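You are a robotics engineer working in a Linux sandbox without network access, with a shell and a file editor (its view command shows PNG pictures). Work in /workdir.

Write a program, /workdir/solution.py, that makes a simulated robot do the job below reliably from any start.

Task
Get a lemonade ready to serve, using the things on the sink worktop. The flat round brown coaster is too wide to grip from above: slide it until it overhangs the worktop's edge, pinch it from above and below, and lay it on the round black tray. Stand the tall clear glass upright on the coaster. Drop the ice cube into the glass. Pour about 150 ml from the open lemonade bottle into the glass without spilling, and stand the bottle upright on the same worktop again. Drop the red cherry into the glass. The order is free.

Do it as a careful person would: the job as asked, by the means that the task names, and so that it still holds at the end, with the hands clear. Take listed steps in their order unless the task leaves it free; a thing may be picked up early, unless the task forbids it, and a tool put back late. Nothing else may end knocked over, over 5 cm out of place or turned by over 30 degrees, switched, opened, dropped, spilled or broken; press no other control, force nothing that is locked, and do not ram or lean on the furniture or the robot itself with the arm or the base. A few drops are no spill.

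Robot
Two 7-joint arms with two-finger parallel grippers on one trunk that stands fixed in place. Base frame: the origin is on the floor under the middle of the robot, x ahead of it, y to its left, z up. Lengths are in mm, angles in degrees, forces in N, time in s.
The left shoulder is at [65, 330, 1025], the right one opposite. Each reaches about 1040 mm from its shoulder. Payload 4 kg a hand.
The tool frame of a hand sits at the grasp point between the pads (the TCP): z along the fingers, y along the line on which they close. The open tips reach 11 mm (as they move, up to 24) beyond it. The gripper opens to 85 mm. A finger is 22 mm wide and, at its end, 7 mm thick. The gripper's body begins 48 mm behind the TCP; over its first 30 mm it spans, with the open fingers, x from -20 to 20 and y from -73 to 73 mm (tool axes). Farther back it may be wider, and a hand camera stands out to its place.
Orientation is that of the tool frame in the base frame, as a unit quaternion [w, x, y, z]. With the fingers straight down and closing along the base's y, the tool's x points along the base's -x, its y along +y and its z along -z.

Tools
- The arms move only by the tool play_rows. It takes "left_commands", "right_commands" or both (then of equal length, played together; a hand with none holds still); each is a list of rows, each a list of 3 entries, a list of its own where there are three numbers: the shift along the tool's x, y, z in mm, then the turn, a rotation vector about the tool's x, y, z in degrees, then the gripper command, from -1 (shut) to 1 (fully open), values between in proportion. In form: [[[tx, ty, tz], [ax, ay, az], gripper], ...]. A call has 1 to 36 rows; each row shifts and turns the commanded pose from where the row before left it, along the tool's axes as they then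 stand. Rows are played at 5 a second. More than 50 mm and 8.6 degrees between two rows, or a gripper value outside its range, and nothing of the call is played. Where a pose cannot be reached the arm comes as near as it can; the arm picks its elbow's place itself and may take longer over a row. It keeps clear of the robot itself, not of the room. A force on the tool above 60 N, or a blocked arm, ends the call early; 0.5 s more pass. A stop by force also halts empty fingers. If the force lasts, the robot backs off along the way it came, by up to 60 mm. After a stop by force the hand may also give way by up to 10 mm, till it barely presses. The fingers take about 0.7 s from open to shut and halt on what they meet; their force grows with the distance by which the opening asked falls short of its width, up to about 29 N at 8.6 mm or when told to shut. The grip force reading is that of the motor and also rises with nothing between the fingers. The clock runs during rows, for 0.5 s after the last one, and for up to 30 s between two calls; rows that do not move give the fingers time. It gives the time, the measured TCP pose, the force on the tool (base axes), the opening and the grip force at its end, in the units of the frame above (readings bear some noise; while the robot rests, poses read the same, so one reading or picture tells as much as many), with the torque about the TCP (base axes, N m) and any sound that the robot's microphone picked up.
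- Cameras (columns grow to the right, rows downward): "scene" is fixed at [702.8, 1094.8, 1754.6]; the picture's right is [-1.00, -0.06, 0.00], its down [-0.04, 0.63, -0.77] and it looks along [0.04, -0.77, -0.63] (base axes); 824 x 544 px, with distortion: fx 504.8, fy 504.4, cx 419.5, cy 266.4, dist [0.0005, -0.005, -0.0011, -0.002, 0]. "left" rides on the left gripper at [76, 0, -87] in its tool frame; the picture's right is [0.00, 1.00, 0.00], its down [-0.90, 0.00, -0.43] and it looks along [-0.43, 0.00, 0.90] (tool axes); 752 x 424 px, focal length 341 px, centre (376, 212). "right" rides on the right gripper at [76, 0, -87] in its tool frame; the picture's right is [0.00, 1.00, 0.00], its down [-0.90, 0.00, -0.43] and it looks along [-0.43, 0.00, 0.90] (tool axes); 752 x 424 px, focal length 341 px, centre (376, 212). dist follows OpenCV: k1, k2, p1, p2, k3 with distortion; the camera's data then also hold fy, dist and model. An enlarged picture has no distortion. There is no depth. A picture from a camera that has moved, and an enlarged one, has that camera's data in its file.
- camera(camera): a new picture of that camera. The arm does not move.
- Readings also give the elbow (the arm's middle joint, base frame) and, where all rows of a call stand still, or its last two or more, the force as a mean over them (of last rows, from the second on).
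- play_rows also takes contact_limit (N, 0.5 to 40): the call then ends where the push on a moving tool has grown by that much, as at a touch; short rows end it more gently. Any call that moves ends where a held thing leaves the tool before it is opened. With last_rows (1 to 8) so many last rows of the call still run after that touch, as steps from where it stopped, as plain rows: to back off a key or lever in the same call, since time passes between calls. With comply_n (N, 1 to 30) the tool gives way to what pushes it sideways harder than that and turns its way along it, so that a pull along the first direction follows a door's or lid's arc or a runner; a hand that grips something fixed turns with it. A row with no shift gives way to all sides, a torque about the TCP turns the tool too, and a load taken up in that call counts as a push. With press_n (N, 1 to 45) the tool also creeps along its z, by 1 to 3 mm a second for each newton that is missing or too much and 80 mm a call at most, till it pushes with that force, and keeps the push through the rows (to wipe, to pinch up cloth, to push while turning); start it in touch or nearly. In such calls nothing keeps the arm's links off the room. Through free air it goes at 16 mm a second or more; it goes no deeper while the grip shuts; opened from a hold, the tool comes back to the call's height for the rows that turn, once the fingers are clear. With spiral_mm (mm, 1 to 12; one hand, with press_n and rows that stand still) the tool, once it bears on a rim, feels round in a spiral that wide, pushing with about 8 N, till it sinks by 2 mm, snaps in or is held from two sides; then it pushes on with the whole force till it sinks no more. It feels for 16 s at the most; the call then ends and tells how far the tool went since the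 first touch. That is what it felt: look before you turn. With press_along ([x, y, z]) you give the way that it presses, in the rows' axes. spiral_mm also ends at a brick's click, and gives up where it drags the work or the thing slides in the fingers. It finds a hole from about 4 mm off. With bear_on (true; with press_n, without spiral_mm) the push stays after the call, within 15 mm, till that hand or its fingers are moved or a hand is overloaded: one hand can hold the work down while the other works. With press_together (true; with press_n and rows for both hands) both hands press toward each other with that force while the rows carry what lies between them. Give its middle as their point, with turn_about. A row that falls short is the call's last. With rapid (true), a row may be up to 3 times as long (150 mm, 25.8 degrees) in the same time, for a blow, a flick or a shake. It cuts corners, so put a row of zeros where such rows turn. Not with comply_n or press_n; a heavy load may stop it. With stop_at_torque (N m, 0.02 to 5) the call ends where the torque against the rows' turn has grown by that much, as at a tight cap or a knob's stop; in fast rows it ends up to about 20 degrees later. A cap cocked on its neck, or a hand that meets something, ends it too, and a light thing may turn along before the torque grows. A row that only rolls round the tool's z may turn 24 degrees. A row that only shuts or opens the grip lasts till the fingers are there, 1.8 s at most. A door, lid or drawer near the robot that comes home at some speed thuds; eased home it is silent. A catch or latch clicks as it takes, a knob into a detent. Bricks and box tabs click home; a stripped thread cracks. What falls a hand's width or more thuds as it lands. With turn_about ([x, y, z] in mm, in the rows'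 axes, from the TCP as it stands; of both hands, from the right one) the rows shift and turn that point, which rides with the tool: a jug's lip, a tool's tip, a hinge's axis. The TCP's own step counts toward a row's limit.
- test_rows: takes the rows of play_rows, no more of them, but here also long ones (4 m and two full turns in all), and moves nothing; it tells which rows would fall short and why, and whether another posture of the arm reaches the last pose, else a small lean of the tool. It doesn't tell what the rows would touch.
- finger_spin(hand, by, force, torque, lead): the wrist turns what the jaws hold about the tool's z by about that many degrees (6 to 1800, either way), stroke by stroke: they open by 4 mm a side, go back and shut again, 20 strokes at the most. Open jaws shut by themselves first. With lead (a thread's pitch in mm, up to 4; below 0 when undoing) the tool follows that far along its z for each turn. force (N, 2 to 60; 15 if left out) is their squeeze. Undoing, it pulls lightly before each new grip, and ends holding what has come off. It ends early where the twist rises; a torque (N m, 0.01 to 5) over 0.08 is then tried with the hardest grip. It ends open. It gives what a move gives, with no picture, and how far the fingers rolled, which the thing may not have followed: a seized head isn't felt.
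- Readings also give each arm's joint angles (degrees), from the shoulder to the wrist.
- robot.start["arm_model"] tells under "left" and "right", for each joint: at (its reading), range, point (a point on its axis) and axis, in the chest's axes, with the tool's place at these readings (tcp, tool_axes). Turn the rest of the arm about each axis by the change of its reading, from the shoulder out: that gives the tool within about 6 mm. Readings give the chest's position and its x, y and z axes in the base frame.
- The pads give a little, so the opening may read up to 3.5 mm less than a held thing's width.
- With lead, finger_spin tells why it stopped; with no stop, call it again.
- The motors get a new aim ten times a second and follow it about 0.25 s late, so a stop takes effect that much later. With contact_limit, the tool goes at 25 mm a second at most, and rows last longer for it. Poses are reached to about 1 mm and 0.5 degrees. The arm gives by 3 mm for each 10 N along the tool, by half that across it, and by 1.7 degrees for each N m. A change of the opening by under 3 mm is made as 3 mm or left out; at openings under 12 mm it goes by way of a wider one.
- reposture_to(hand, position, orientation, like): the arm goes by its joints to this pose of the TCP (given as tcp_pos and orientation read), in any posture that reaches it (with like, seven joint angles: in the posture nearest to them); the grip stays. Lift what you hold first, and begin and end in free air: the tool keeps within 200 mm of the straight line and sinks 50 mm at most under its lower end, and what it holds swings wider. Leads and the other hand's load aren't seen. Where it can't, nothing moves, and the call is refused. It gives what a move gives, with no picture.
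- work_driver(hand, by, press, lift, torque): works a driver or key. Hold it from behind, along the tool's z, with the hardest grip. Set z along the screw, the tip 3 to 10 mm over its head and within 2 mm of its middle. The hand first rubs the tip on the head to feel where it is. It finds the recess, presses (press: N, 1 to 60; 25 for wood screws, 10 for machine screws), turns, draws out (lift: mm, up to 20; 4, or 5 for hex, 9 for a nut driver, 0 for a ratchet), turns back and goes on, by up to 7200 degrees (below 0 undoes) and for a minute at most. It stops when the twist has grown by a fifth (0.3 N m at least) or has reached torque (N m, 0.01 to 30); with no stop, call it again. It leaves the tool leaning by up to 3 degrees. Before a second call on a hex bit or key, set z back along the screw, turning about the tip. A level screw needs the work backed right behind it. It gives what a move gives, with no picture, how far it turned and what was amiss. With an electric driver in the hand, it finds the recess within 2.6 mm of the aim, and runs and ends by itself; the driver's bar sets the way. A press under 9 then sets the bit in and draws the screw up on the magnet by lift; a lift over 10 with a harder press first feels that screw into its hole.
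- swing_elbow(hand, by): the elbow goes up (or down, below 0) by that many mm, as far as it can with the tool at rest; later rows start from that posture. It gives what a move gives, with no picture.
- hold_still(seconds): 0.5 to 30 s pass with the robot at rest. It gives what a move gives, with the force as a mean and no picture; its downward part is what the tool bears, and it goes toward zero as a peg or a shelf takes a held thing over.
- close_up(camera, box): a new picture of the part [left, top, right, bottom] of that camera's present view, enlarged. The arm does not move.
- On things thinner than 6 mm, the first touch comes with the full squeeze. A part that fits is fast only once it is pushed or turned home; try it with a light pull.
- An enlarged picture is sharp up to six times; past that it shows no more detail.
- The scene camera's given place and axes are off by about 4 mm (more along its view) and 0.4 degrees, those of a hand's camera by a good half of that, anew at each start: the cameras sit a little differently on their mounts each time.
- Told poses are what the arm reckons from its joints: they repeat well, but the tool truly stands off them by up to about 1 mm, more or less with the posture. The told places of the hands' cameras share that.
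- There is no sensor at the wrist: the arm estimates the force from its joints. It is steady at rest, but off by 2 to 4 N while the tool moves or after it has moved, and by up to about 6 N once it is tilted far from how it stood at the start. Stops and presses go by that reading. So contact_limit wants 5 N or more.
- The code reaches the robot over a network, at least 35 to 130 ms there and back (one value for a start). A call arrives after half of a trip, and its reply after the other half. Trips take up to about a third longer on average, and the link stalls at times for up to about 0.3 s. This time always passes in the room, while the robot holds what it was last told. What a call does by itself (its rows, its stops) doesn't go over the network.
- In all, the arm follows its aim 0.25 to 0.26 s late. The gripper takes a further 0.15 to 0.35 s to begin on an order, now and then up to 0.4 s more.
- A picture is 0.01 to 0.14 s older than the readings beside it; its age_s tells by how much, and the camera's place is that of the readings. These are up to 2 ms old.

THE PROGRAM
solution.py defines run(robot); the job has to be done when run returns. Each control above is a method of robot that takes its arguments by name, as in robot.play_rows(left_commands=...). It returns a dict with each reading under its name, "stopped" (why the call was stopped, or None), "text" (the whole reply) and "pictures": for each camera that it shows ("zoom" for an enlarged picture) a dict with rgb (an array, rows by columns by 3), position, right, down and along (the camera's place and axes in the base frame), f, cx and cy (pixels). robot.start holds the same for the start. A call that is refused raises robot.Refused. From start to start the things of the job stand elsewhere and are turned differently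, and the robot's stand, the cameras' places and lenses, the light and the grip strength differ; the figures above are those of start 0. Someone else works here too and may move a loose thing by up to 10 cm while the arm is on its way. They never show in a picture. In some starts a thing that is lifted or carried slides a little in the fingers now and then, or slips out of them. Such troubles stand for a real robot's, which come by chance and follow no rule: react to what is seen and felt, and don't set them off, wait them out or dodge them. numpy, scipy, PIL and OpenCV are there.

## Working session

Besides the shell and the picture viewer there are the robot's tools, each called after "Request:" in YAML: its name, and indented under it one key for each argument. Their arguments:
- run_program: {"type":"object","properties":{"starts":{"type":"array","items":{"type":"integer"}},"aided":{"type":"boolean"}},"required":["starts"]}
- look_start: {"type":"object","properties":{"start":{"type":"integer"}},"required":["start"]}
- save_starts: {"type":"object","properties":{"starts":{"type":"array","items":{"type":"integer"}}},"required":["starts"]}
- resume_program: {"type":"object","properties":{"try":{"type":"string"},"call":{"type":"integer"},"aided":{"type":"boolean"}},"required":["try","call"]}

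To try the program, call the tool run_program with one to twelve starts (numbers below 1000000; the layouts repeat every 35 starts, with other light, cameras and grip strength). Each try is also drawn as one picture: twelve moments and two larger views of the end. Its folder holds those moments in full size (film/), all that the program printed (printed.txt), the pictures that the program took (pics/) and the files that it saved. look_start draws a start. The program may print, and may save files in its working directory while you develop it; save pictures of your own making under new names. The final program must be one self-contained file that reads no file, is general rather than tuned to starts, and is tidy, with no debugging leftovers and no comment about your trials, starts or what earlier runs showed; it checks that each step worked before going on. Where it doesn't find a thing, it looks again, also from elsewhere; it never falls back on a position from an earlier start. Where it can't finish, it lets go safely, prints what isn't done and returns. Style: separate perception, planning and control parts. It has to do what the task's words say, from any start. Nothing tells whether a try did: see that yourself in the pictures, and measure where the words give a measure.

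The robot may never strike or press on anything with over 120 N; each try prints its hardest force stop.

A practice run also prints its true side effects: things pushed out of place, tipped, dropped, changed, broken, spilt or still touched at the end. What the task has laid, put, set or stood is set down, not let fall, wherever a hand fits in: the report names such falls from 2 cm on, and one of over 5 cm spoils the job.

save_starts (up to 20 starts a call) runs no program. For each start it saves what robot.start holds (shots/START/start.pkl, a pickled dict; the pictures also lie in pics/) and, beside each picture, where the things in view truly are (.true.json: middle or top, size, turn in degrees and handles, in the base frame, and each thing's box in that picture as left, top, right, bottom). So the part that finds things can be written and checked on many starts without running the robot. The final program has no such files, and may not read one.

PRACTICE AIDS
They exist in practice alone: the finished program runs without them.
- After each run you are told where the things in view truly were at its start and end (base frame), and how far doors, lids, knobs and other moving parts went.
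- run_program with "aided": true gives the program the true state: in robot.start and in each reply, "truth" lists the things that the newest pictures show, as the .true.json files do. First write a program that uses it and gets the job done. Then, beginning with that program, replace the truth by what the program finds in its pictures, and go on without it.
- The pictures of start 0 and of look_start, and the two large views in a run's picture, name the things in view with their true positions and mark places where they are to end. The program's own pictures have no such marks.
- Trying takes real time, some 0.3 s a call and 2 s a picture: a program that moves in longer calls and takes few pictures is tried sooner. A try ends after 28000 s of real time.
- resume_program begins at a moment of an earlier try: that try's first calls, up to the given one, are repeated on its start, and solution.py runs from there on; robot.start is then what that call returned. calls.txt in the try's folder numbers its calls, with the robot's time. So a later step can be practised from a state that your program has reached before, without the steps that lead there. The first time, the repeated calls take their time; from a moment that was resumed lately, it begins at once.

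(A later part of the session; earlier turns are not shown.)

```bash
cd /workdir; cat src/32_judge.py src/34_moves.py src/36_planner.py
```

```text
@dataclass
class Leg:
    """Poses that a hand passes in straight lines, and what it must keep clear on the way."""
    poses: list
    cost: float = 0.0
    opening: float = OPEN
    ignore: tuple = ()       # things that the hand or its load is meant to touch
    carries: Hold = None
    takes: Hold = None       # what the hand holds after this leg
    looks: int = 2           # how many of the first poses are for looking at the thing to be taken
    tilt: object = None


@dataclass
class Plan:
    """Legs for one hand, one after the other, with the joint angles at their poses."""
    side: str
    poses: tuple = ()
    postures: tuple = ()
    hold: Hold = None
    legs: tuple = ()
    cost: float = 0.0

    def way_along(self, leg):
        return list(self.poses[-1:] or leg.poses[:1]) + leg.poses


class Judge:
    """Tells which legs an arm can follow without touching anything, and ranks them."""

    MARGIN, LINK_RADIUS = 6.0, 55.0

    def __init__(self, arms, world, bystanders):
        """bystanders: for each arm, the postures in which it stands while the other one moves."""
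        self.arms, self.world = arms, world
        self.bystander = {side: cKDTree(arms[OTHER[side]].links(np.array(bystanders[OTHER[side]])).reshape(-1, 3))
                          for side in SIDES}

    def gap_to_other_arm(self, side, points):
        return self.bystander[side].query(points, distance_upper_bound=250.0)[0] - self.LINK_RADIUS - 25.0

    def hand_gap(self, side, poses, leg):
        """The least room that hand and load have between these poses; below zero the way is blocked."""
        shape, ignore = hand_points(leg.opening), leg.ignore
        keep = np.where(np.arange(len(shape)) < PAD_POINTS, -1.0, 4.0)
        if leg.carries:
            shape, ignore = np.vstack([shape, leg.carries.points]), ignore + (leg.carries.name,)
            keep = np.r_[keep, np.full(len(leg.carries.points), -8.0)]
        passed = sweep(poses, 20.0, 5.0)
        points = np.array([pose.p for pose in passed])[:, None] + shape @ np.array([pose.R.T for pose in passed])
        if (self.world.gap_to_room(points) < keep).any():
            return -1.0
        gap = self.world.gap_to_things(points, ignore).min() - self.MARGIN
        if gap < 0:
            return gap
        column = gap_to_cylinder(points, self.arms[side].shoulder, 65.0, 70.0)
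        return min(gap, column.min(), self.gap_to_other_arm(side, points[::3, ::3]).min())

    def clearance(self, pose, opening):
        """The room that an empty hand has in this pose."""
        points = pose.place(hand_points(opening))
        return min(self.world.gap_to_room(points).min(), self.world.gap_to_things(points).min())

    def arm_gap(self, side, q):
        """The room that elbow and forearm have in these postures."""
        forearm = self.arms[side].links(q)[:, 13:21]
        lowest = forearm - UP * self.LINK_RADIUS / 2
        gap = np.minimum(self.world.gap_to_things(lowest), self.world.gap_to_room(lowest))
        return np.minimum(gap, self.gap_to_other_arm(side, forearm)).min(1) - self.LINK_RADIUS

    def follow(self, side, ways, q):
        """Tracks ways of equal length from the postures q; gives the postures and a cost for each way."""
        arm, postures = self.arms[side], []
        reached = np.ones(len(ways), bool)
        slack, bend, gap = np.full((3, len(ways)), 99.0)
        for k in range(1, len(ways[0])):
            ends = [way[k - 1:k + 1] for way in ways]
            count = 1 + int(max(max(distance / 70, angle / 14) for distance, angle in (a.gap(b) for a, b in ends)))
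            steps = [a.toward(b, np.arange(1, count + 1) / count) for a, b in ends]
            for i in range(count):
                last = i == count - 1
                q, miss = arm.solve(q, [way[i] for way in steps], 7 if last else 4)
                reached &= miss < (2.0 if last else 8.0)
                slack, bend = np.minimum(slack, arm.slack(q)), np.minimum(bend, q[:, 3])
                gap = np.minimum(gap, self.arm_gap(side, q))
            postures.append(q)
        cost = (np.maximum(0, 15 - slack) / 6 + np.maximum(0, 35 - bend) / 10 + np.maximum(0, 25 - gap) / 15
                + np.maximum(0, np.abs(q[:, [2, 4]]) - [60, 120]).sum(1) / 40)
        return np.stack(postures, 1), np.where(reached & (gap > 0), cost, np.inf)

    def appended(self, side, offers):
        """For offers of (plan, leg, cost): the plans with the leg added, where it can be followed."""
        if offers[0][0].poses:
            q = np.array([plan.postures[-1] for plan, _, _ in offers])
        else:
            q = self.arms[side].postures_for([leg.poses[0] for _, leg, _ in offers])
            offers = offers * (len(q) // len(offers))
        longest = max(len(leg.poses) for _, leg, _ in offers)
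        ways = [plan.way_along(leg) + leg.poses[-1:] * (longest - len(leg.poses)) for plan, leg, _ in offers]
        postures, costs = self.follow(side, ways, q)
        return [Plan(side, plan.poses + tuple(leg.poses), plan.postures + tuple(angles[:len(leg.poses)]),
                     leg.takes or plan.hold, plan.legs + (leg,), cost + more)
                for (plan, leg, cost), angles, more in zip(offers, postures, costs) if np.isfinite(more)]

    def extend(self, plans, stage, wanted):
        """The plans, each with a leg of this stage added; the likeliest are judged first, till there are enough."""
        offers = sorted(((plan, leg) for plan in plans for leg in stage(plan)), key=lambda o: o[0].cost + o[1].cost)
        found, batch = [], []
        for index, (plan, leg) in enumerate(offers, 1):
            cost = plan.cost + leg.cost
            gap = self.hand_gap(plan.side, plan.way_along(leg), leg)
            if gap >= 0:
                batch.append((plan, leg, cost + max(0.0, 20 - gap) / 12))
            if batch and (len(batch) == 8 + 2 * wanted or index == len(offers)):
                found, batch = sorted(found + self.appended(plan.side, batch), key=lambda p: p.cost), []
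                if len(found) >= wanted and found[0].cost < cost + 1.0:
                    break
        return found[:2 * wanted]

    def search(self, start, *stages):
        """Plans that lead from the start through one leg of each stage; best first."""
        for wanted in (3, 24):
            plans, exhausted = [start], True
            for stage in stages:
                plans = self.extend(plans, stage, wanted)
                exhausted &= len(plans) < wanted
            if plans or exhausted:
                break
        return plans

    def swing_is_clear(self, side, start, goal):
        """Whether the hand stays clear while the joints turn evenly from one posture to another."""
        p, R, _, _ = self.arms[side].forward(start + np.linspace(0, 1, 20)[:, None] * (goal - start))
        points = p[:, None] + hand_points(OPEN) @ R.transpose(0, 2, 1)
        return min(self.world.gap_to_room(points).min(), self.world.gap_to_things(points).min()) > 20


def sighting(target, R, below, distance):
    """The pose with axes R whose camera has the target at this distance, so many degrees under the fingers' line."""
    ray = np.array([-np.sin(np.radians(below)), 0.0, np.cos(np.radians(below))])
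    return holding(EYE + distance * ray, target, R)


def lowest_corner(opening, pitch):
    """In the tool frame: the middle of the fingertips' lower edge, for a hand that is pitched down."""
    return np.array([-11.0 if pitch < 90 else 0.0, 0.0, fingertip(opening)])


def station(side, arm):
    """A plan that has an idle hand out of the other arm's way."""
    outward = 55.0 if side == "left" else -55.0
    pose = Pose(arm.shoulder + heading(outward) * 400 + UP * 245, aim(outward, 70))
    return Plan(side, (pose,), (arm.postures_for([pose])[0],), legs=(Leg([pose]),))


@dataclass
class Tilt:
    """Poses of the hand that tip the bottle about its lip over the glass."""
    hold: Hold
    glass: np.ndarray
    azimuth: float     # where the hand points
    sense: float       # +1 tips the bottle's mouth to the hand's right

    ANGLES = (0, 30, 45, 60, 75, 90, 110)
    SHORT = (100, 40, 10, 8, 8, 8, 8)          # of the lip, before the middle of the glass
    ABOVE = (125, 95, 66, 36, 24, 20, 20)      # of the lip, over the rim

    @property
    def flow(self):
        return heading(self.azimuth - 90 * self.sense)

    def lip(self, angle):
        short, above = np.interp(angle, self.ANGLES, self.SHORT), np.interp(angle, self.ANGLES, self.ABOVE)
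        return self.glass - self.flow * short + UP * (GLASS_HEIGHT + above)

    def pose(self, angle):
        lip = UP * BOTTLE_HEIGHT + heading(self.hold.azimuth - 90 * self.sense) * (MOUTH_RADIUS - 2)
        R = turn(heading(self.azimuth), self.sense * angle) @ self.hold.level(self.azimuth)
        return holding(self.hold.point(lip), self.lip(angle), R)

    def poses(self, begin, end):
        between = [angle for angle in self.ANGLES if min(begin, end) < angle < max(begin, end)]
        return [self.pose(angle) for angle in sorted(between, reverse=end < begin) + [end]]


class Moves:
    """The ways in which each thing can be handled. A stage yields the legs that might follow a plan."""

    OBLIQUE_VIEWS = ((40, 12), (50, 4), (90, 38), (82, 44))   # pitch and sight line: steel glares from above
    FORK_OPENING, PINCH_OPENING, LAY_OPENING = 55.0, 50.0, 26.0
    RESTS_INSIDE = 15.0    # of the coaster's middle, behind the worktop's edge
    LIFT = 55.0

    def __init__(self, arms, world):
        self.arms, self.world = arms, world

    def azimuths(self, side, place, widest, step):
        """Directions in which a hand may point at a place, with their turn from the arm's own."""
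        outward = azimuth_of(place - self.arms[side].shoulder)
        return [(outward + swing, abs(swing)) for swing in np.arange(-widest, widest + 1, step)]

    def reach_cost(self, side, place):
        return apart(place, self.arms[side].shoulder) / 400

    # ---- a free hand ----

    def views(self, target, azimuth, elevation, distance):
        """Poses from which the camera sees a target, as nearly as they may in this direction."""
        def stage(plan):
            for swing, nearer, below in itertools.product(range(-45, 46, 15), (1.0, 0.85, 1.2), (14, 2)):
                pose = sighting(target, aim(azimuth + swing, elevation - below), below, distance * nearer)
                yield Leg([pose], abs(swing) / 15 + abs(1 - nearer) * 6 + (below < 10) * 0.5
                          + self.reach_cost(plan.side, target))
        return stage

    @staticmethod
    def transits(goal):
        """Ways to a pose: straight, or up, across and down."""
        def stage(plan):
            now = plan.poses[-1]
            yield Leg([goal])
            for height in (1130.0, 1210.0, 1290.0):
                over = [pose.at_height(max(height, pose.p[2])) for pose in (now, goal)]
                yield Leg(over + [goal], height / 2000)
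                yield Leg([over[0], Pose(over[1].p, now.R), over[1], goal], 0.2 + height / 2000)
        return stage

    def heights(self, pose):
        """Poses in free air near this one, at which the arm can change its posture."""
        def stage(plan):
            inward = unit(vec(self.arms[plan.side].shoulder - pose.p, 0.0))
            for pull, height in itertools.product((0, 80, 160, 240, -80), (1270.0, 1210.0)):
                high = pose.moved(inward * pull).at_height(max(height, pose.p[2]))
                deep = max(0.0, self.world.worktop.coordinates(high.p)[0] - 150)
                yield Leg([high], abs(pull) / 200 + deep / 100 + (1270 - height) / 60)
        return stage

    # ---- the coaster ----

    def forks(self, slant):
        """Two fingertips are stood behind the coaster, to draw it to the edge at this slant."""
        place, azimuth = self.world.places["coaster"], self.world.worktop.azimuth + slant
        seated = np.sqrt(COASTER_RADIUS ** 2 - (self.FORK_OPENING / 2) ** 2)

        def stage(plan):
            for pitch in (75, 88, 60, 50):
                start = holding(lowest_corner(self.FORK_OPENING, pitch),
                                place + heading(azimuth) * (seated + 20) + UP * 1.5, aim(azimuth, pitch))
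                touching = start.moved(-heading(azimuth) * (20 - 4.5 / np.tan(np.radians(pitch))))
                poses = [start.moved(-heading(azimuth) * back + UP * rise)
                         for back, rise in ((130, 130), (70, 60), (0, 25), (0, 0))]
                yield Leg(poses, abs(pitch - 75) / 30 + abs(slant) / 30 + self.reach_cost(plan.side, place),
                          self.FORK_OPENING, ("coaster",), takes=Hold.of("coaster", place, touching))
        return stage

    def draws(self, plan):
        now, worktop = plan.poses[-1], self.world.worktop
        pull = -heading(plan.hold.azimuth)
        inside = worktop.coordinates(now.place(plan.hold.foot))[0]
        end = now.moved(pull * (inside - self.RESTS_INSIDE) / (-pull @ heading(worktop.azimuth)))
        from_corner = worktop.coordinates(end.place(plan.hold.foot))[1] - worktop.right_end
        if from_corner > 28:
            yield Leg([end], max(0.0, 75 - from_corner) / 30, self.FORK_OPENING, carries=plan.hold)

    def leaves(self, plan):
        ahead = heading(plan.hold.azimuth)
        clear = plan.poses[-1].moved(ahead * 8)
        yield Leg([clear, clear.moved(UP * 30), clear.moved(UP * 110 - ahead * 50)], 0.0, self.FORK_OPENING,
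                  ("coaster",))

    def pinches(self, plan):
        """A level hand takes the overhang by its faces, with the lower finger clear of the worktop."""
        place, worktop = self.world.places["coaster"], self.world.worktop
        inside = worktop.coordinates(place)[0]
        for slant, roll in itertools.product(range(-50, 51, 10), (90, -90)):
            a = np.radians(slant)
            short = max(24.0, (inside + 5 + 11 * abs(np.sin(a))) / np.cos(a))
            if short < COASTER_RADIUS - 10:
                azimuth = worktop.azimuth + slant
                pinch = holding(UP * fingertip(0), place + UP * COASTER_THICKNESS / 2 - heading(azimuth) * short,
                                aim(azimuth, 0, roll))
                before = pinch.backed(45)
                yield Leg([before.moved(UP * 120), before, pinch], short / 12 + self.reach_cost(plan.side, place),
                          self.PINCH_OPENING, ("coaster",), takes=Hold.of("coaster", place, pinch), looks=1)

    def lays(self, plan):
        """The coaster comes down on the tray with its far edge first."""
        hold, now, goal = plan.hold, plan.poses[-1], self.world.places["tray"] + UP * TRAY_FLOOR
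        far_edge = hold.point(heading(hold.azimuth) * COASTER_RADIUS)
        for (azimuth, swing), lift in itertools.product(self.azimuths(plan.side, goal, 60, 15), (80, 200)):
            R = turn(heading(azimuth + 90), 40) @ hold.level(azimuth)
            down = holding(far_edge, goal + heading(azimuth) * COASTER_RADIUS + UP * 3, R)
            yield Leg([now.moved(UP * lift), down.moved(UP * (lift - 15)), down], swing / 60 + lift / 400,
                      COASTER_THICKNESS, carries=hold)

    def lowerings(self, plan):
        """The open lower finger takes the coaster's near edge down to the tray and slips out."""
        now = plan.poses[-1]
        ahead = unit(vec(now.R[:, 2], 0.0))
        far_edge = now.place(plan.hold.point(heading(plan.hold.azimuth) * COASTER_RADIUS))
        under = np.array([0.0, -np.sign(now.R[2, 1]) * (self.LAY_OPENING / 2 + 7), fingertip(self.LAY_OPENING)])
        low = holding(under, vec(far_edge - ahead * 90, self.world.places["tray"][2] + TRAY_FLOOR + 2), now.R)
        out = low.moved(-ahead * 20)
        yield Leg([low, out, out.moved(-ahead * 40 + UP * 110)], 0.0, self.LAY_OPENING, ("coaster",))

    # ---- glass and bottle ----

    def side_grasps(self, name):
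        place = self.world.places[name]
        styles, rise = {"glass": (((10, 100), (25, 115), (40, 125)), 0),
                        "bottle": (((0, 100), (12, 100), (20, 100)), 65)}[name]

        def stage(plan):
            for (azimuth, swing), (pitch, height) in itertools.product(self.azimuths(plan.side, place, 75, 15), styles):
                grasp = Pose(place + UP * height, aim(azimuth, pitch))
                poses = [grasp.backed(150).moved(UP * rise), grasp.backed(85).moved(UP * rise), grasp]
                yield Leg(poses, swing / 60 + pitch / 30 + self.reach_cost(plan.side, place),
                          ignore=(name,), takes=Hold.of(name, place, grasp))
        return stage

    def detours(self, side, start, end):
        """Ways between two poses, with a cost for each: straight, or by a point nearer to the robot."""
        yield [start, end], 0.0
        shoulder = self.arms[side].shoulder
        for share, pull in itertools.product((0.15, 0.5), (100, 190)):
            between = start.toward(end, [share])[0]
            yield [start, between.moved(unit(vec(shoulder - between.p, 0.0)) * pull), end], 0.2 + pull / 400

    def lifted(self, plan):
        """The pose above the plan's last one in which the load's foot is at carrying height or more."""
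        now = plan.poses[-1]
        return now.moved(UP * max(0.0, self.world.worktop.height + self.LIFT - now.place(plan.hold.foot)[2]))

    def carries(self, goal):
        """The thing stays upright and is stood at the goal."""
        def stage(plan):
            hold, start = plan.hold, self.lifted(plan)
            for azimuth, swing in self.azimuths(plan.side, goal, 60, 20):
                down = holding(hold.foot, goal, hold.level(azimuth))
                over = holding(hold.foot, vec(goal, self.world.worktop.height + self.LIFT), down.R)
                for way, cost in self.detours(plan.side, start, over):
                    yield Leg(way + [down], cost + swing / 60, 2 * GLASS_RADIUS, ("coaster",), hold)
        return stage

    @staticmethod
    def releases(plan):
        clear = plan.poses[-1].backed(85)
        rise = 65 if plan.hold.name == "bottle" else 10
        yield Leg([clear, clear.backed(45).moved(UP * rise)], ignore=(plan.hold.name,))

    def pour_starts(self, plan):
        """The bottle is brought beside the glass."""
        glass, start = self.world.places["glass"], self.lifted(plan)
        own_side = 1.0 if plan.side == "left" else -1.0
        for (azimuth, swing), sense in itertools.product(self.azimuths(plan.side, glass, 45, 15), (1.0, -1.0)):
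            tilt = Tilt(plan.hold, glass, azimuth, sense)
            for way, cost in self.detours(plan.side, start, tilt.pose(0)):
                yield Leg(way, cost + swing / 60 + (sense != own_side) * 2, 2 * BOTTLE_RADIUS,
                          carries=plan.hold, tilt=tilt)

    @staticmethod
    def pours(plan):
        tilt = plan.legs[-1].tilt
        yield Leg(tilt.poses(0, tilt.ANGLES[-1]), 0.0, 2 * BOTTLE_RADIUS, carries=plan.hold, tilt=tilt)

    def watches(self, tilt):
        """The other hand looks into the glass from the side, across the stream."""
        target = tilt.glass + UP * 75

        def stage(plan):
            for slant, distance in itertools.product(range(20, 161, 10), (290, 340, 400)):
                azimuth = tilt.azimuth + tilt.sense * slant
                pose = holding(EYE, target - heading(azimuth) * distance + UP * 145, aim(azimuth, 0))
                yield Leg([pose], abs(slant - 50) / 30 + distance / 100)
        return stage

    # ---- ice and cherry ----

    def top_grasps(self, name):
        place, width = self.world.places[name], 2 * CHERRY_RADIUS if name == "cherry" else ICE_SIDE
        middle = place + UP * SHAPES[name][0][1] / 2

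        def stage(plan):
            outward = azimuth_of(place - self.arms[plan.side].shoulder)
            azimuths = [(azimuth, swing / 90) for azimuth, swing in self.azimuths(plan.side, place, 120, 20)]
            if name == "ice":
                azimuths = [(self.world.ice_yaw + quarter + off,
                             abs(off) / 12 + abs(wrap(self.world.ice_yaw + quarter + off - outward)) / 90)
                            for quarter in range(0, 360, 90) for off in (0, -12, 12)]
            for (azimuth, cost), (pitch, below) in itertools.product(azimuths, self.OBLIQUE_VIEWS):
                R = aim(azimuth, pitch)
                tip = lowest_corner(width, pitch)
                ahead = max(0.0, 11 * np.cos(np.radians(pitch)) - 4) * (pitch < 60)
                grasp = holding(tip, place + heading(azimuth) * ahead + UP * 2.5, R)
                poses = [sighting(middle, R, below, 260), sighting(middle, R, below, 190), grasp.backed(45), grasp]
                for opening, tight in ((width + 36, 0.0), (width + 20, 0.7)):
                    yield Leg(poses, cost + tight + abs(pitch - 50) / 80 + self.reach_cost(plan.side, place),
                              opening, (name,), takes=Hold.of(name, place, grasp))
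        return stage

    def drops(self, plan):
        """The thing is brought low to the glass, then over its mouth."""
        hold, start, glass = plan.hold, self.lifted(plan), self.world.places["glass"]
        middle = hold.point(UP * SHAPES[hold.name][0][1] / 2)
        taken = np.degrees(np.arcsin(-hold.upright[2, 2]))
        for (azimuth, swing), pitch in itertools.product(self.azimuths(plan.side, glass, 60, 20), (30, 40, 50, 65)):
            over = holding(middle, glass + UP * (GLASS_HEIGHT + 24), aim(azimuth, pitch))
            before = over.moved(-heading(azimuth) * 75 + UP * 15)
            cost = swing / 60 + abs(pitch - taken) / 60
            for way, more in ([start, before], 0.0), ([start, start.at_height(before.p[2] + 80), before], 0.5):
                yield Leg(way + [over], cost + more, 45.0, carries=hold)

    # ---- free places ----

    def free_places(self, name, near):
        """Places on the worktop where a thing would stand well apart from the others, nearest first."""
        worktop = self.world.worktop
        places = np.array([worktop.at(inward, leftward) for inward in range(80, 420, 40)
                           for leftward in range(-600, 600, 40)])
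        room = np.minimum(self.world.gap_to_things(places, (name,)), worktop.margin(places) + 30)
        room = np.minimum(room, gap_to_cylinder(places, self.world.places["tray"], TRAY_RADIUS, TRAY_RIM) + 30)
        return sorted(places[room > 100], key=lambda place: apart(place, near))


class Planner:
    """Chooses the hand and the poses for a step. Each method gives its plans best first."""

    def __init__(self, arms, world, bystanders):
        self.arms, self.world, self.bystanders = arms, world, bystanders
        self.moves, self.judge = Moves(arms, world), Judge(arms, world, bystanders)

    def supposing(self, name, place):
        return Planner(self.arms, self.world.with_place(name, place), self.bystanders)

    def by_either_hand(self, *stages, sides=SIDES):
        return sorted((plan for side in sides for plan in self.judge.search(Plan(side), *stages)),
                      key=lambda plan: plan.cost)

    def onward(self, state, *stages):
        """Plans that go on from where a hand is now."""
        return self.judge.search(state, *stages)

    # ---- the steps ----

    def push(self):
        """Draw the coaster to a place on the edge at which it can be pinched."""
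        plans, moves = [], self.moves
        for slant in sorted(range(-60, 61, 12), key=abs):
            pushes = self.by_either_hand(moves.forks(slant), moves.draws, moves.leaves)
            if pushes:
                spot = pushes[0].legs[1].poses[-1].place(pushes[0].hold.foot)
                pinches = self.supposing("coaster", spot).pinch()
                plans += [replace(push, cost=push.cost + pinches[0].cost) for push in pushes if pinches]
            if plans and min(plan.cost for plan in plans) < 8.5 + abs(slant) / 12:
                break
        return sorted(plans, key=lambda plan: plan.cost)

    def pinch(self):
        return self.by_either_hand(self.moves.pinches, self.moves.lays, self.moves.lowerings)

    def shift(self, name, goal):
        return self.by_either_hand(self.moves.side_grasps(name), self.moves.carries(goal), self.moves.releases)

    def drop(self, name):
        return self.by_either_hand(self.moves.top_grasps(name), self.moves.drops)

    def pour(self):
        return self.by_either_hand(self.moves.side_grasps("bottle"), self.moves.pour_starts, self.moves.pours)

    def make_room(self, plan_step):
        """Plans that stand the glass or the bottle aside, if that frees the way for a step."""
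        for name in ("glass", "bottle"):
            if name not in self.world.places or self.world.rests_on(name, "tray", TRAY_RADIUS):
                continue
            if plan_step(self.supposing(name, None)):
                for place in self.moves.free_places(name, self.world.places[name])[:12]:
                    plans = self.shift(name, place)
                    if plans and plan_step(self.supposing(name, place)):
                        return plans
        return []

    # ---- getting there ----

    def escape(self, state, opening):
        """The short way out for a hand that stands too close to something; none if it stands free."""
        now = state.poses[-1]
        if self.judge.clearance(now, opening) > Judge.MARGIN + 4:
            return []
        ways = [[now, now.backed(back), now.backed(back).moved(UP * rise)]
                for back, rise in ((0, 110), (40, 90), (90, 60), (90, 0))]
        _, costs = self.judge.follow(state.side, ways, np.tile(state.postures[-1], (len(ways), 1)))
        room = [np.mean([min(self.judge.clearance(pose, opening), 20.0) for pose in sweep(way, 15.0, 5.0)])
                for way in ways]
        return ways[np.argmax(room - np.minimum(costs, 100.0))][1:]

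    def fits(self, plan, arrivals):
        """Of the ways that arrive at the plan's first pose, those that leave the arm able to go on with it."""
        if not arrivals:
            return []
        postures = np.array([plan.postures[0]] + [way.postures[-1] for way in arrivals])
        _, costs = self.judge.follow(plan.side, [plan.poses[:1] + plan.poses] * len(postures), postures)
        return [way for way, cost in zip(arrivals, costs[1:]) if cost < costs[0] + 0.8]

    def direct_way(self, state, plan):
        """Poses that lead to the plan's first pose without a change of posture, or None."""
        ways = self.fits(plan, self.onward(state, self.moves.transits(plan.poses[0])))
        return ways[0].poses[1:] if ways and ways[0].cost < 3.0 else None

    def way_with_swing(self, state, plan):
        """A way up into free air, and one that leads from there, in a new posture, down to the plan."""
        ups = self.onward(state, self.moves.heights(state.poses[-1]))
        downs = self.judge.search(Plan(plan.side), self.moves.heights(plan.poses[0]),
                                  self.moves.transits(plan.poses[0]))
        pairs = sorted(itertools.product(ups, self.fits(plan, downs)), key=lambda pair: pair[0].cost + pair[1].cost)
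        return next(((up, down) for up, down in pairs
                     if self.judge.swing_is_clear(plan.side, up.postures[-1], down.postures[0])), None)
```

```bash
cd /workdir; cat src/40_control.py src/50_job.py src/52_look.py src/54_steps.py src/56_pour.py
```

```text
# ======================================================================
# Control
# ======================================================================

FAST, STEADY, SLOW, CREEP = (45.0, 8.0), (24.0, 4.5), (12.0, 3.0), (2.5, 1.0)   # mm and degrees a row
ROWS_A_CALL = 36
HELD_WIDTHS = {"coaster": (3, 10), "glass": (56, 68), "bottle": (52, 70), "ice": (21, 30), "cherry": (12, 25)}


class Trouble(Exception):
    """A step did not go as planned."""


class Link:
    """The calls to the robot, and its latest readings."""

    def __init__(self, robot):
        self.robot, self.readings = robot, robot.start

    def call(self, tool, **arguments):
        try:
            reply = getattr(self.robot, tool)(**arguments)
        except self.robot.Refused as refusal:
            raise Trouble(f"{tool} was refused: {refusal}") from refusal
        if "left_tcp_pos" in reply:
            self.readings = reply
        return reply


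class Hand:
    """One arm with its gripper and its camera."""

    def __init__(self, link, side):
        self.link, self.side = link, side
        self.opening, self.hold = OPEN, None
        first = link.readings["pictures"][side]
        self.lens = {**first, "position": self.pose.local(first["position"]),
                     **{axis: np.array(first[axis]) @ self.pose.R for axis in ("right", "down", "along")}}

    def reading(self, name):
        return self.link.readings[f"{self.side}_{name}"]

    @property
    def pose(self):
        w, x, y, z = self.reading("orientation")
        return Pose(np.array(self.reading("tcp_pos"), float), Rotation.from_quat([x, y, z, w]).as_matrix())

    @property
    def posture(self):
        return np.array(self.reading("joint angles"), float)

    @property
    def width(self):
        return float(np.clip(self.reading("gripper_width"), 0.0, OPEN))

    @property
    def state(self):
        """The hand as it is now, as the beginning of a plan."""
        return Plan(self.side, (self.pose,), (self.posture,), self.hold)

    def has(self, name):
        low, high = HELD_WIDTHS[name]
        return low <= self.width <= high and self.reading("finger_force") > 5

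    def rows(self, poses):
        """The rows that lead through these poses, the first of which is where the hand stands."""
        return [[a.local(b.p).tolist(), rotation_vector(a.R.T @ b.R).tolist(), 2 * self.opening / OPEN - 1]
                for a, b in zip(poses, poses[1:])]

    def play(self, rows, **options):
        return self.link.call("play_rows", **{f"{self.side}_commands": rows}, **options)

    def can_follow(self, poses):
        reply = self.link.call("test_rows", **{f"{self.side}_commands": self.rows([self.pose, *poses])})
        return "fall short" not in reply["text"]

    def move(self, poses, pace=FAST):
        """Goes through the poses in straight lines, and makes sure of the arrival and of the load."""
        passed = [self.pose]
        for pose in poses:
            if max(passed[-1].gap(pose)) > 0.7:
                passed += sweep([passed[-1], pose], *pace)
        rows = self.rows(passed)[1:]
        for begin in range(0, len(rows), ROWS_A_CALL):
            stopped = self.play(rows[begin:begin + ROWS_A_CALL])["stopped"]
            if stopped or (self.hold and not self.has(self.hold.name)):
                raise Trouble(f"the {self.side} hand was stopped: {stopped or 'its load is gone'}")
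        distance, angle = self.pose.gap(passed[-1])
        if distance > 8 or angle > 4:
            raise Trouble(f"the {self.side} hand fell short by {distance:.0f} mm and {angle:.0f} degrees")

    def feel(self, pose, force=7.0):
        """Creeps toward a pose until something is touched; tells whether something was."""
        rows = self.rows(sweep([self.pose, pose], *CREEP))
        for begin in range(0, len(rows), ROWS_A_CALL):
            if self.play(rows[begin:begin + ROWS_A_CALL], contact_limit=force)["stopped"]:
                return True
        return False

    def swing(self, pose, posture):
        x, y, z, w = Rotation.from_matrix(pose.R).as_quat().tolist()
        stopped = self.link.call("reposture_to", hand=self.side, position=pose.p.tolist(),
                                 orientation=[w, x, y, z], like=posture.tolist())["stopped"]
        if stopped:
            raise Trouble(f"the {self.side} arm was stopped: {stopped}")

    def open_to(self, opening):
        self.opening, self.hold = float(opening), None
        return self.play(self.rows([self.pose] * 2))

    def take(self, hold):
        """Shuts the fingers and makes sure that the thing is between them."""
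        wide = self.opening
        self.open_to(0.0)
        if not self.has(hold.name):
            width = self.width
            self.open_to(wide)
            raise Trouble(f"the fingers shut to {width:.0f} mm, which is not the {hold.name}")
        self.hold = hold

    def picture(self, around=None):
        """The camera's whole view, or the part of it around some points, enlarged."""
        pose = self.pose
        if around is None:
            data = self.link.call("camera", camera=self.side)["pictures"][self.side]
        else:
            box = Camera(self.lens).box_around(pose.local(around))
            data = self.link.call("close_up", camera=self.side, box=box)["pictures"]["zoom"]
        fingers = [finger_parts(self.width, side) for side in (1, -1)]
        hidden = [np.vstack(pair) for parts in fingers for pair in zip(parts, parts[1:3])]
        hidden += [np.vstack([parts[2], parts[2] - UP * 25]) for parts in fingers]
        return Picture(data, [pose.place(part) for part in hidden])


# ======================================================================
# The job
# ======================================================================

class Changed(Trouble):
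    """Something is not where the plan had it, so that a new plan is needed."""


class Crew:
    """Both hands, with what they know of the room: moves them about and keeps that knowledge fresh."""

    def __init__(self, robot):
        start = robot.start
        self.link = Link(robot)
        self.hands = {side: Hand(self.link, side) for side in SIDES}
        self.arms = {side: Arm(start["arm_model"][side], start["chest position"], start["chest axes"])
                     for side in SIDES}
        self.stations = {side: station(side, self.arms[side]) for side in SIDES}
        self.world = None

    def planner(self, **bystanders):
        """A planner that takes the idle arm to be at its station, unless postures are given for it."""
        return Planner(self.arms, self.world, {side: bystanders.get(side, self.stations[side].postures)
                                               for side in SIDES})

    def present_planner(self):
        return self.planner(**{side: [hand.posture] for side, hand in self.hands.items()})

    def onward(self, hand, *stages):
        """The best plan that goes on from where the hand is, and that the robot can follow."""
        for plan in self.present_planner().onward(hand.state, *stages)[:6]:
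            if hand.can_follow(plan.poses[1:]):
                return plan
        raise Trouble(f"the {hand.side} hand has no way to go on")

    # ---- moving a free hand ----

    def travel(self, plan, swing=False):
        """Brings a hand to the plan's first pose."""
        hand, planner = self.hands[plan.side], self.present_planner()
        hand.move(planner.escape(hand.state, hand.width), STEADY)
        hand.opening = plan.legs[0].opening
        way = None if swing else planner.direct_way(hand.state, plan)
        if way is None or not hand.can_follow([*way, *plan.poses[1:]]):
            found = planner.way_with_swing(hand.state, plan)
            if found is None:
                raise Trouble(f"the {hand.side} hand has no free way")
            up, down = found
            hand.move(up.poses[1:])
            hand.swing(down.poses[0], down.postures[0])
            way = down.poses[1:]
        hand.move(way)

    def stand_by(self, side):
        hand, plan = self.hands[side], self.stations[side]
        if not hand.hold and hand.pose.gap(plan.poses[0])[0] > 20:
            self.travel(plan)

    def begin(self, plans, what):
        """Brings a hand to the beginning of the first plan that the robot can follow."""
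        distinct = list({id(plan.legs[0]): plan for plan in reversed(plans)}.values())
        for plan in sorted(distinct, key=lambda plan: plan.cost)[:3]:
            self.stand_by(OTHER[plan.side])
            self.travel(plan)
            if self.hands[plan.side].can_follow(plan.poses):
                return plan
        raise Trouble(f"no way was found to {what}")

    # ---- looking ----

    def view(self, sides, target, azimuth, elevation, distance):
        """Brings a camera to see a target; gives its hand."""
        planner = self.present_planner()
        plans = planner.by_either_hand(planner.moves.views(target, azimuth, elevation, distance), sides=sides)
        if not plans:
            raise Trouble("no camera can be brought there")
        self.travel(plans[0])
        return self.hands[plans[0].side]

    def survey(self):
        """Finds the worktop and everything on it."""
        self.world = first_sight(Picture(self.link.call("camera", camera="scene")["pictures"]["scene"]))
        worktop, pictures = self.world.worktop, []
        for side, leftward in (("left", 380), ("right", -380)):
            self.stand_by(OTHER[side])
            zone = worktop.at(230, leftward)
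            for slant in (-30, 0, 30):
                hand = self.view([side], zone, worktop.azimuth + slant * np.sign(-leftward), 49, 540)
                pictures += [hand.picture(), hand.picture(zone + circle(240, 12) + UP * 50)]
        self.world = find_all(self.world, pictures)

    def look_for(self, name, hand):
        """Finds a thing again near its last place."""
        around = self.world.places[name] + body_points(name) * [1.6, 1.6, 1.15]
        self.world = find_again(self.world, name, [hand.picture(), hand.picture(around)])


class Job(Crew):
    """The steps of the job."""

    def __init__(self, robot):
        super().__init__(robot)
        self.poured = 0.0

    def holder(self, name):
        return next((hand for hand in self.hands.values() if hand.hold and hand.hold.name == name), None)

    def plans_for(self, plan_step):
        """Plans for a step; the glass or the bottle is first stood aside if it is in the way."""
        plans = plan_step(self.planner())
        aside = [] if plans else self.planner().make_room(plan_step)
        if aside:
            hold, down = aside[0].hold, aside[0].legs[1].poses[-1]
            self.stand(self.take_upright(hold.name, aside), down.place(hold.foot))
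            raise Changed(f"the {hold.name} was in the way")
        return plans

    def approach(self, name, plans):
        """Brings a hand near a thing, looking at it on the way; gives the hand and the rest of its leg."""
        plan, planned = self.begin(plans, f"take the {name}"), self.world
        hand, leg, shift = self.hands[plan.side], plan.legs[0], np.zeros(3)
        for pose in leg.poses[:leg.looks]:
            hand.move([pose.moved(shift)], STEADY)
            self.look_for(name, hand)
            shift = self.world.places[name] - planned.places[name]
            turned = abs(wrap(self.world.ice_yaw - planned.ice_yaw, 90)) if name == "ice" else 0.0
            room = self.present_planner().judge.hand_gap(hand.side, [p.moved(shift) for p in leg.poses], leg)
            if np.linalg.norm(shift) > 15 or turned > 10 or room < -3:
                raise Changed(f"the {name} or something near it is not where it was")
        return hand, replace(leg, poses=[pose.moved(shift) for pose in leg.poses[leg.looks:]])

    # ---- the coaster ----

    def draw_coaster_to_edge(self):
        hand, leg = self.approach("coaster", self.plans_for(Planner.push))
        *down, start = leg.poses
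        hand.move(down + [start.moved(UP * 8)], SLOW)
        touched = hand.feel(start.moved(-UP * 6), 6.0)
        rise = hand.pose.p[2] - start.p[2]
        if not touched or rise > 2.0:
            raise Trouble("the fingertips did not come down on the worktop")
        hand.move([start.moved(UP * (rise + 1.8))], CREEP)
        moves = self.planner().moves
        drawn = next(moves.draws(replace(hand.state, hold=leg.takes)), None)
        if drawn is None:
            raise Changed("the coaster would come too near the worktop's corner")
        hand.move(drawn.poses, SLOW)
        self.world = self.world.with_place("coaster", self.world.set_down("coaster", hand.pose.place(leg.takes.foot)))
        hand.move(next(moves.leaves(replace(hand.state, hold=leg.takes))).poses, STEADY)
        self.look_for("coaster", hand)

    def pinch_coaster(self):
        plans = self.planner().pinch()
        if not plans:
            self.draw_coaster_to_edge()
            plans = self.planner().pinch()
        hand, leg = self.approach("coaster", plans)
        before, pinch = leg.poses
        hand.move([before, pinch.backed(16)], STEADY)
        if hand.feel(pinch):
            hand.move([hand.pose.backed(8)], SLOW)
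        hand.take(Hold.of("coaster", self.world.places["coaster"], hand.pose))
        return hand

    def lay_coaster(self):
        hand = self.holder("coaster") or self.pinch_coaster()
        moves, tray = self.planner().moves, self.world.places["tray"]
        carry, lowering = self.onward(hand, moves.lays, moves.lowerings).legs
        hand.move(carry.poses[:-1], STEADY)
        self.look_for("tray", hand)
        if apart(tray, self.world.places["tray"]) > 8:
            raise Changed("the tray is not where it was")
        hand.move(carry.poses[-1:], SLOW)
        self.world = self.world.with_place("coaster", tray + UP * TRAY_FLOOR)
        hand.open_to(lowering.opening)
        hand.move(lowering.poses[:-1], (5.0, 1.0))
        hand.move(lowering.poses[-1:], STEADY)
        self.look_for("coaster", hand)

    # ---- glass and bottle ----

    def take_upright(self, name, plans):
        hand, leg = self.approach(name, plans)
        hand.move(leg.poses, SLOW)
        hand.take(leg.takes)
        return hand

    def stand(self, hand, goal, base=None):
        """Stands the held thing at a place, or on a base that is looked at once more before."""
        name, moves = hand.hold.name, self.planner().moves
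        carry, release = self.onward(hand, moves.carries(goal), moves.releases).legs
        hand.move(carry.poses[:-1], STEADY)
        shift = np.zeros(3)
        if base:
            self.look_for(base, hand)
            shift = vec(self.world.places[base] - goal, 0.0)
            if np.linalg.norm(shift) > 15:
                raise Changed(f"the {base} is not where it was")
        down = carry.poses[-1].moved(shift)
        hand.move([down.moved(UP * 25)], SLOW)
        if not hand.feel(down.moved(-UP * 12)):
            raise Trouble(f"the {name} met nothing to stand on")
        self.world = self.world.with_place(name, goal + shift)
        hand.open_to(OPEN)
        hand.move([pose.moved(hand.pose.p - carry.poses[-1].p) for pose in release.poses], STEADY)
        self.look_for(name, hand)

    def stand_glass(self):
        goal = self.world.places["coaster"] + UP * COASTER_THICKNESS
        hand = self.holder("glass") or self.take_upright("glass", self.plans_for(lambda p: p.shift("glass", goal)))
        self.stand(hand, self.world.places["coaster"] + UP * COASTER_THICKNESS, "coaster")

    # ---- ice and cherry ----

    def take_small(self, name):
        hand, leg = self.approach(name, self.plans_for(lambda planner: planner.drop(name)))
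        above, grasp = leg.poses
        hand.move([above], STEADY)
        if hand.feel(grasp):
            if hand.pose.gap(grasp)[0] > 6:
                raise Trouble(f"a finger came down on the {name}")
            hand.move([hand.pose.moved(UP * 3)], CREEP)
        hand.take(leg.takes)
        return hand

    def drop(self, name):
        hand = self.holder(name) or self.take_small(name)
        glass = self.world.places["glass"]
        *way, over = self.onward(hand, self.planner().moves.drops).legs[0].poses
        hand.move(way, STEADY)
        self.look_for("glass", hand)
        shift = self.world.places["glass"] - glass
        if np.linalg.norm(shift) > 15:
            raise Changed("the glass is not where it was")
        hand.move([over.moved(shift)], SLOW)
        self.world = self.world.with_place(name, self.world.places["glass"] + UP * GLASS_FLOOR)
        hand.open_to(hand.width + 18)
        hand.move(way[-1:], STEADY)
        self.look_for(name, hand)

    # ---- the lemonade ----

    def post_watcher(self, plan):
        """Brings the other hand to where it sees the pour that is planned."""
        planner = self.planner(**{plan.side: plan.postures})
        plans = planner.by_either_hand(planner.moves.watches(plan.legs[-1].tilt), sides=[OTHER[plan.side]])
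        if not plans:
            raise Trouble("the other hand has no place from which to watch the glass")
        self.travel(plans[0])
        return self.hands[plans[0].side]

    def pour(self):
        hand = self.holder("bottle") or self.take_upright("bottle", self.plans_for(Planner.pour))
        planner = self.planner()
        plans = planner.onward(hand.state, planner.moves.pour_starts, planner.moves.pours)
        if not plans:
            raise Trouble("the bottle cannot be tipped over the glass")
        watcher = self.post_watcher(plans[0])
        self.look_for("glass", watcher)
        moves = self.planner().moves
        carry, _ = self.onward(hand, moves.pour_starts, moves.pours).legs
        hand.move(carry.poses, STEADY)
        self.run_pour(hand, watcher, carry.tilt)

    def stand_bottle(self):
        self.stand(self.holder("bottle"), self.world.places["bottle"])

    # ---- the whole job ----

    def steps(self):
        """What is to be done, how to tell that it is, and how to do it."""
        return [("lay the coaster on the tray", lambda: self.lies("coaster", "tray", 110), self.lay_coaster),
                ("stand the glass on the coaster", lambda: self.lies("glass", "coaster", 14), self.stand_glass),
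                ("drop the ice into the glass", lambda: self.lies("ice", "glass", 27), lambda: self.drop("ice")),
                ("drop the cherry into the glass", lambda: self.lies("cherry", "glass", 27),
                 lambda: self.drop("cherry")),
                ("pour the lemonade", lambda: self.poured > 135, self.pour),
                ("stand the bottle on the worktop", lambda: not self.holder("bottle"), self.stand_bottle)]

    def lies(self, name, base, within):
        return not self.holder(name) and self.world.rests_on(name, base, within)

    def recover(self):
        for hand in self.hands.values():
            if hand.hold and not hand.has(hand.hold.name):
                name = hand.hold.name
                hand.open_to(OPEN)
                self.look_for(name, hand)

    def work(self):
        self.survey()
        for what, is_done, do in self.steps():
            for _ in range(5):
                if is_done():
                    break
                try:
                    do()
                except Trouble as trouble:
                    print(f"While trying to {what}: {trouble}.")
                    self.recover()
            if not is_done():
                print("Not done:", what)
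                return
```

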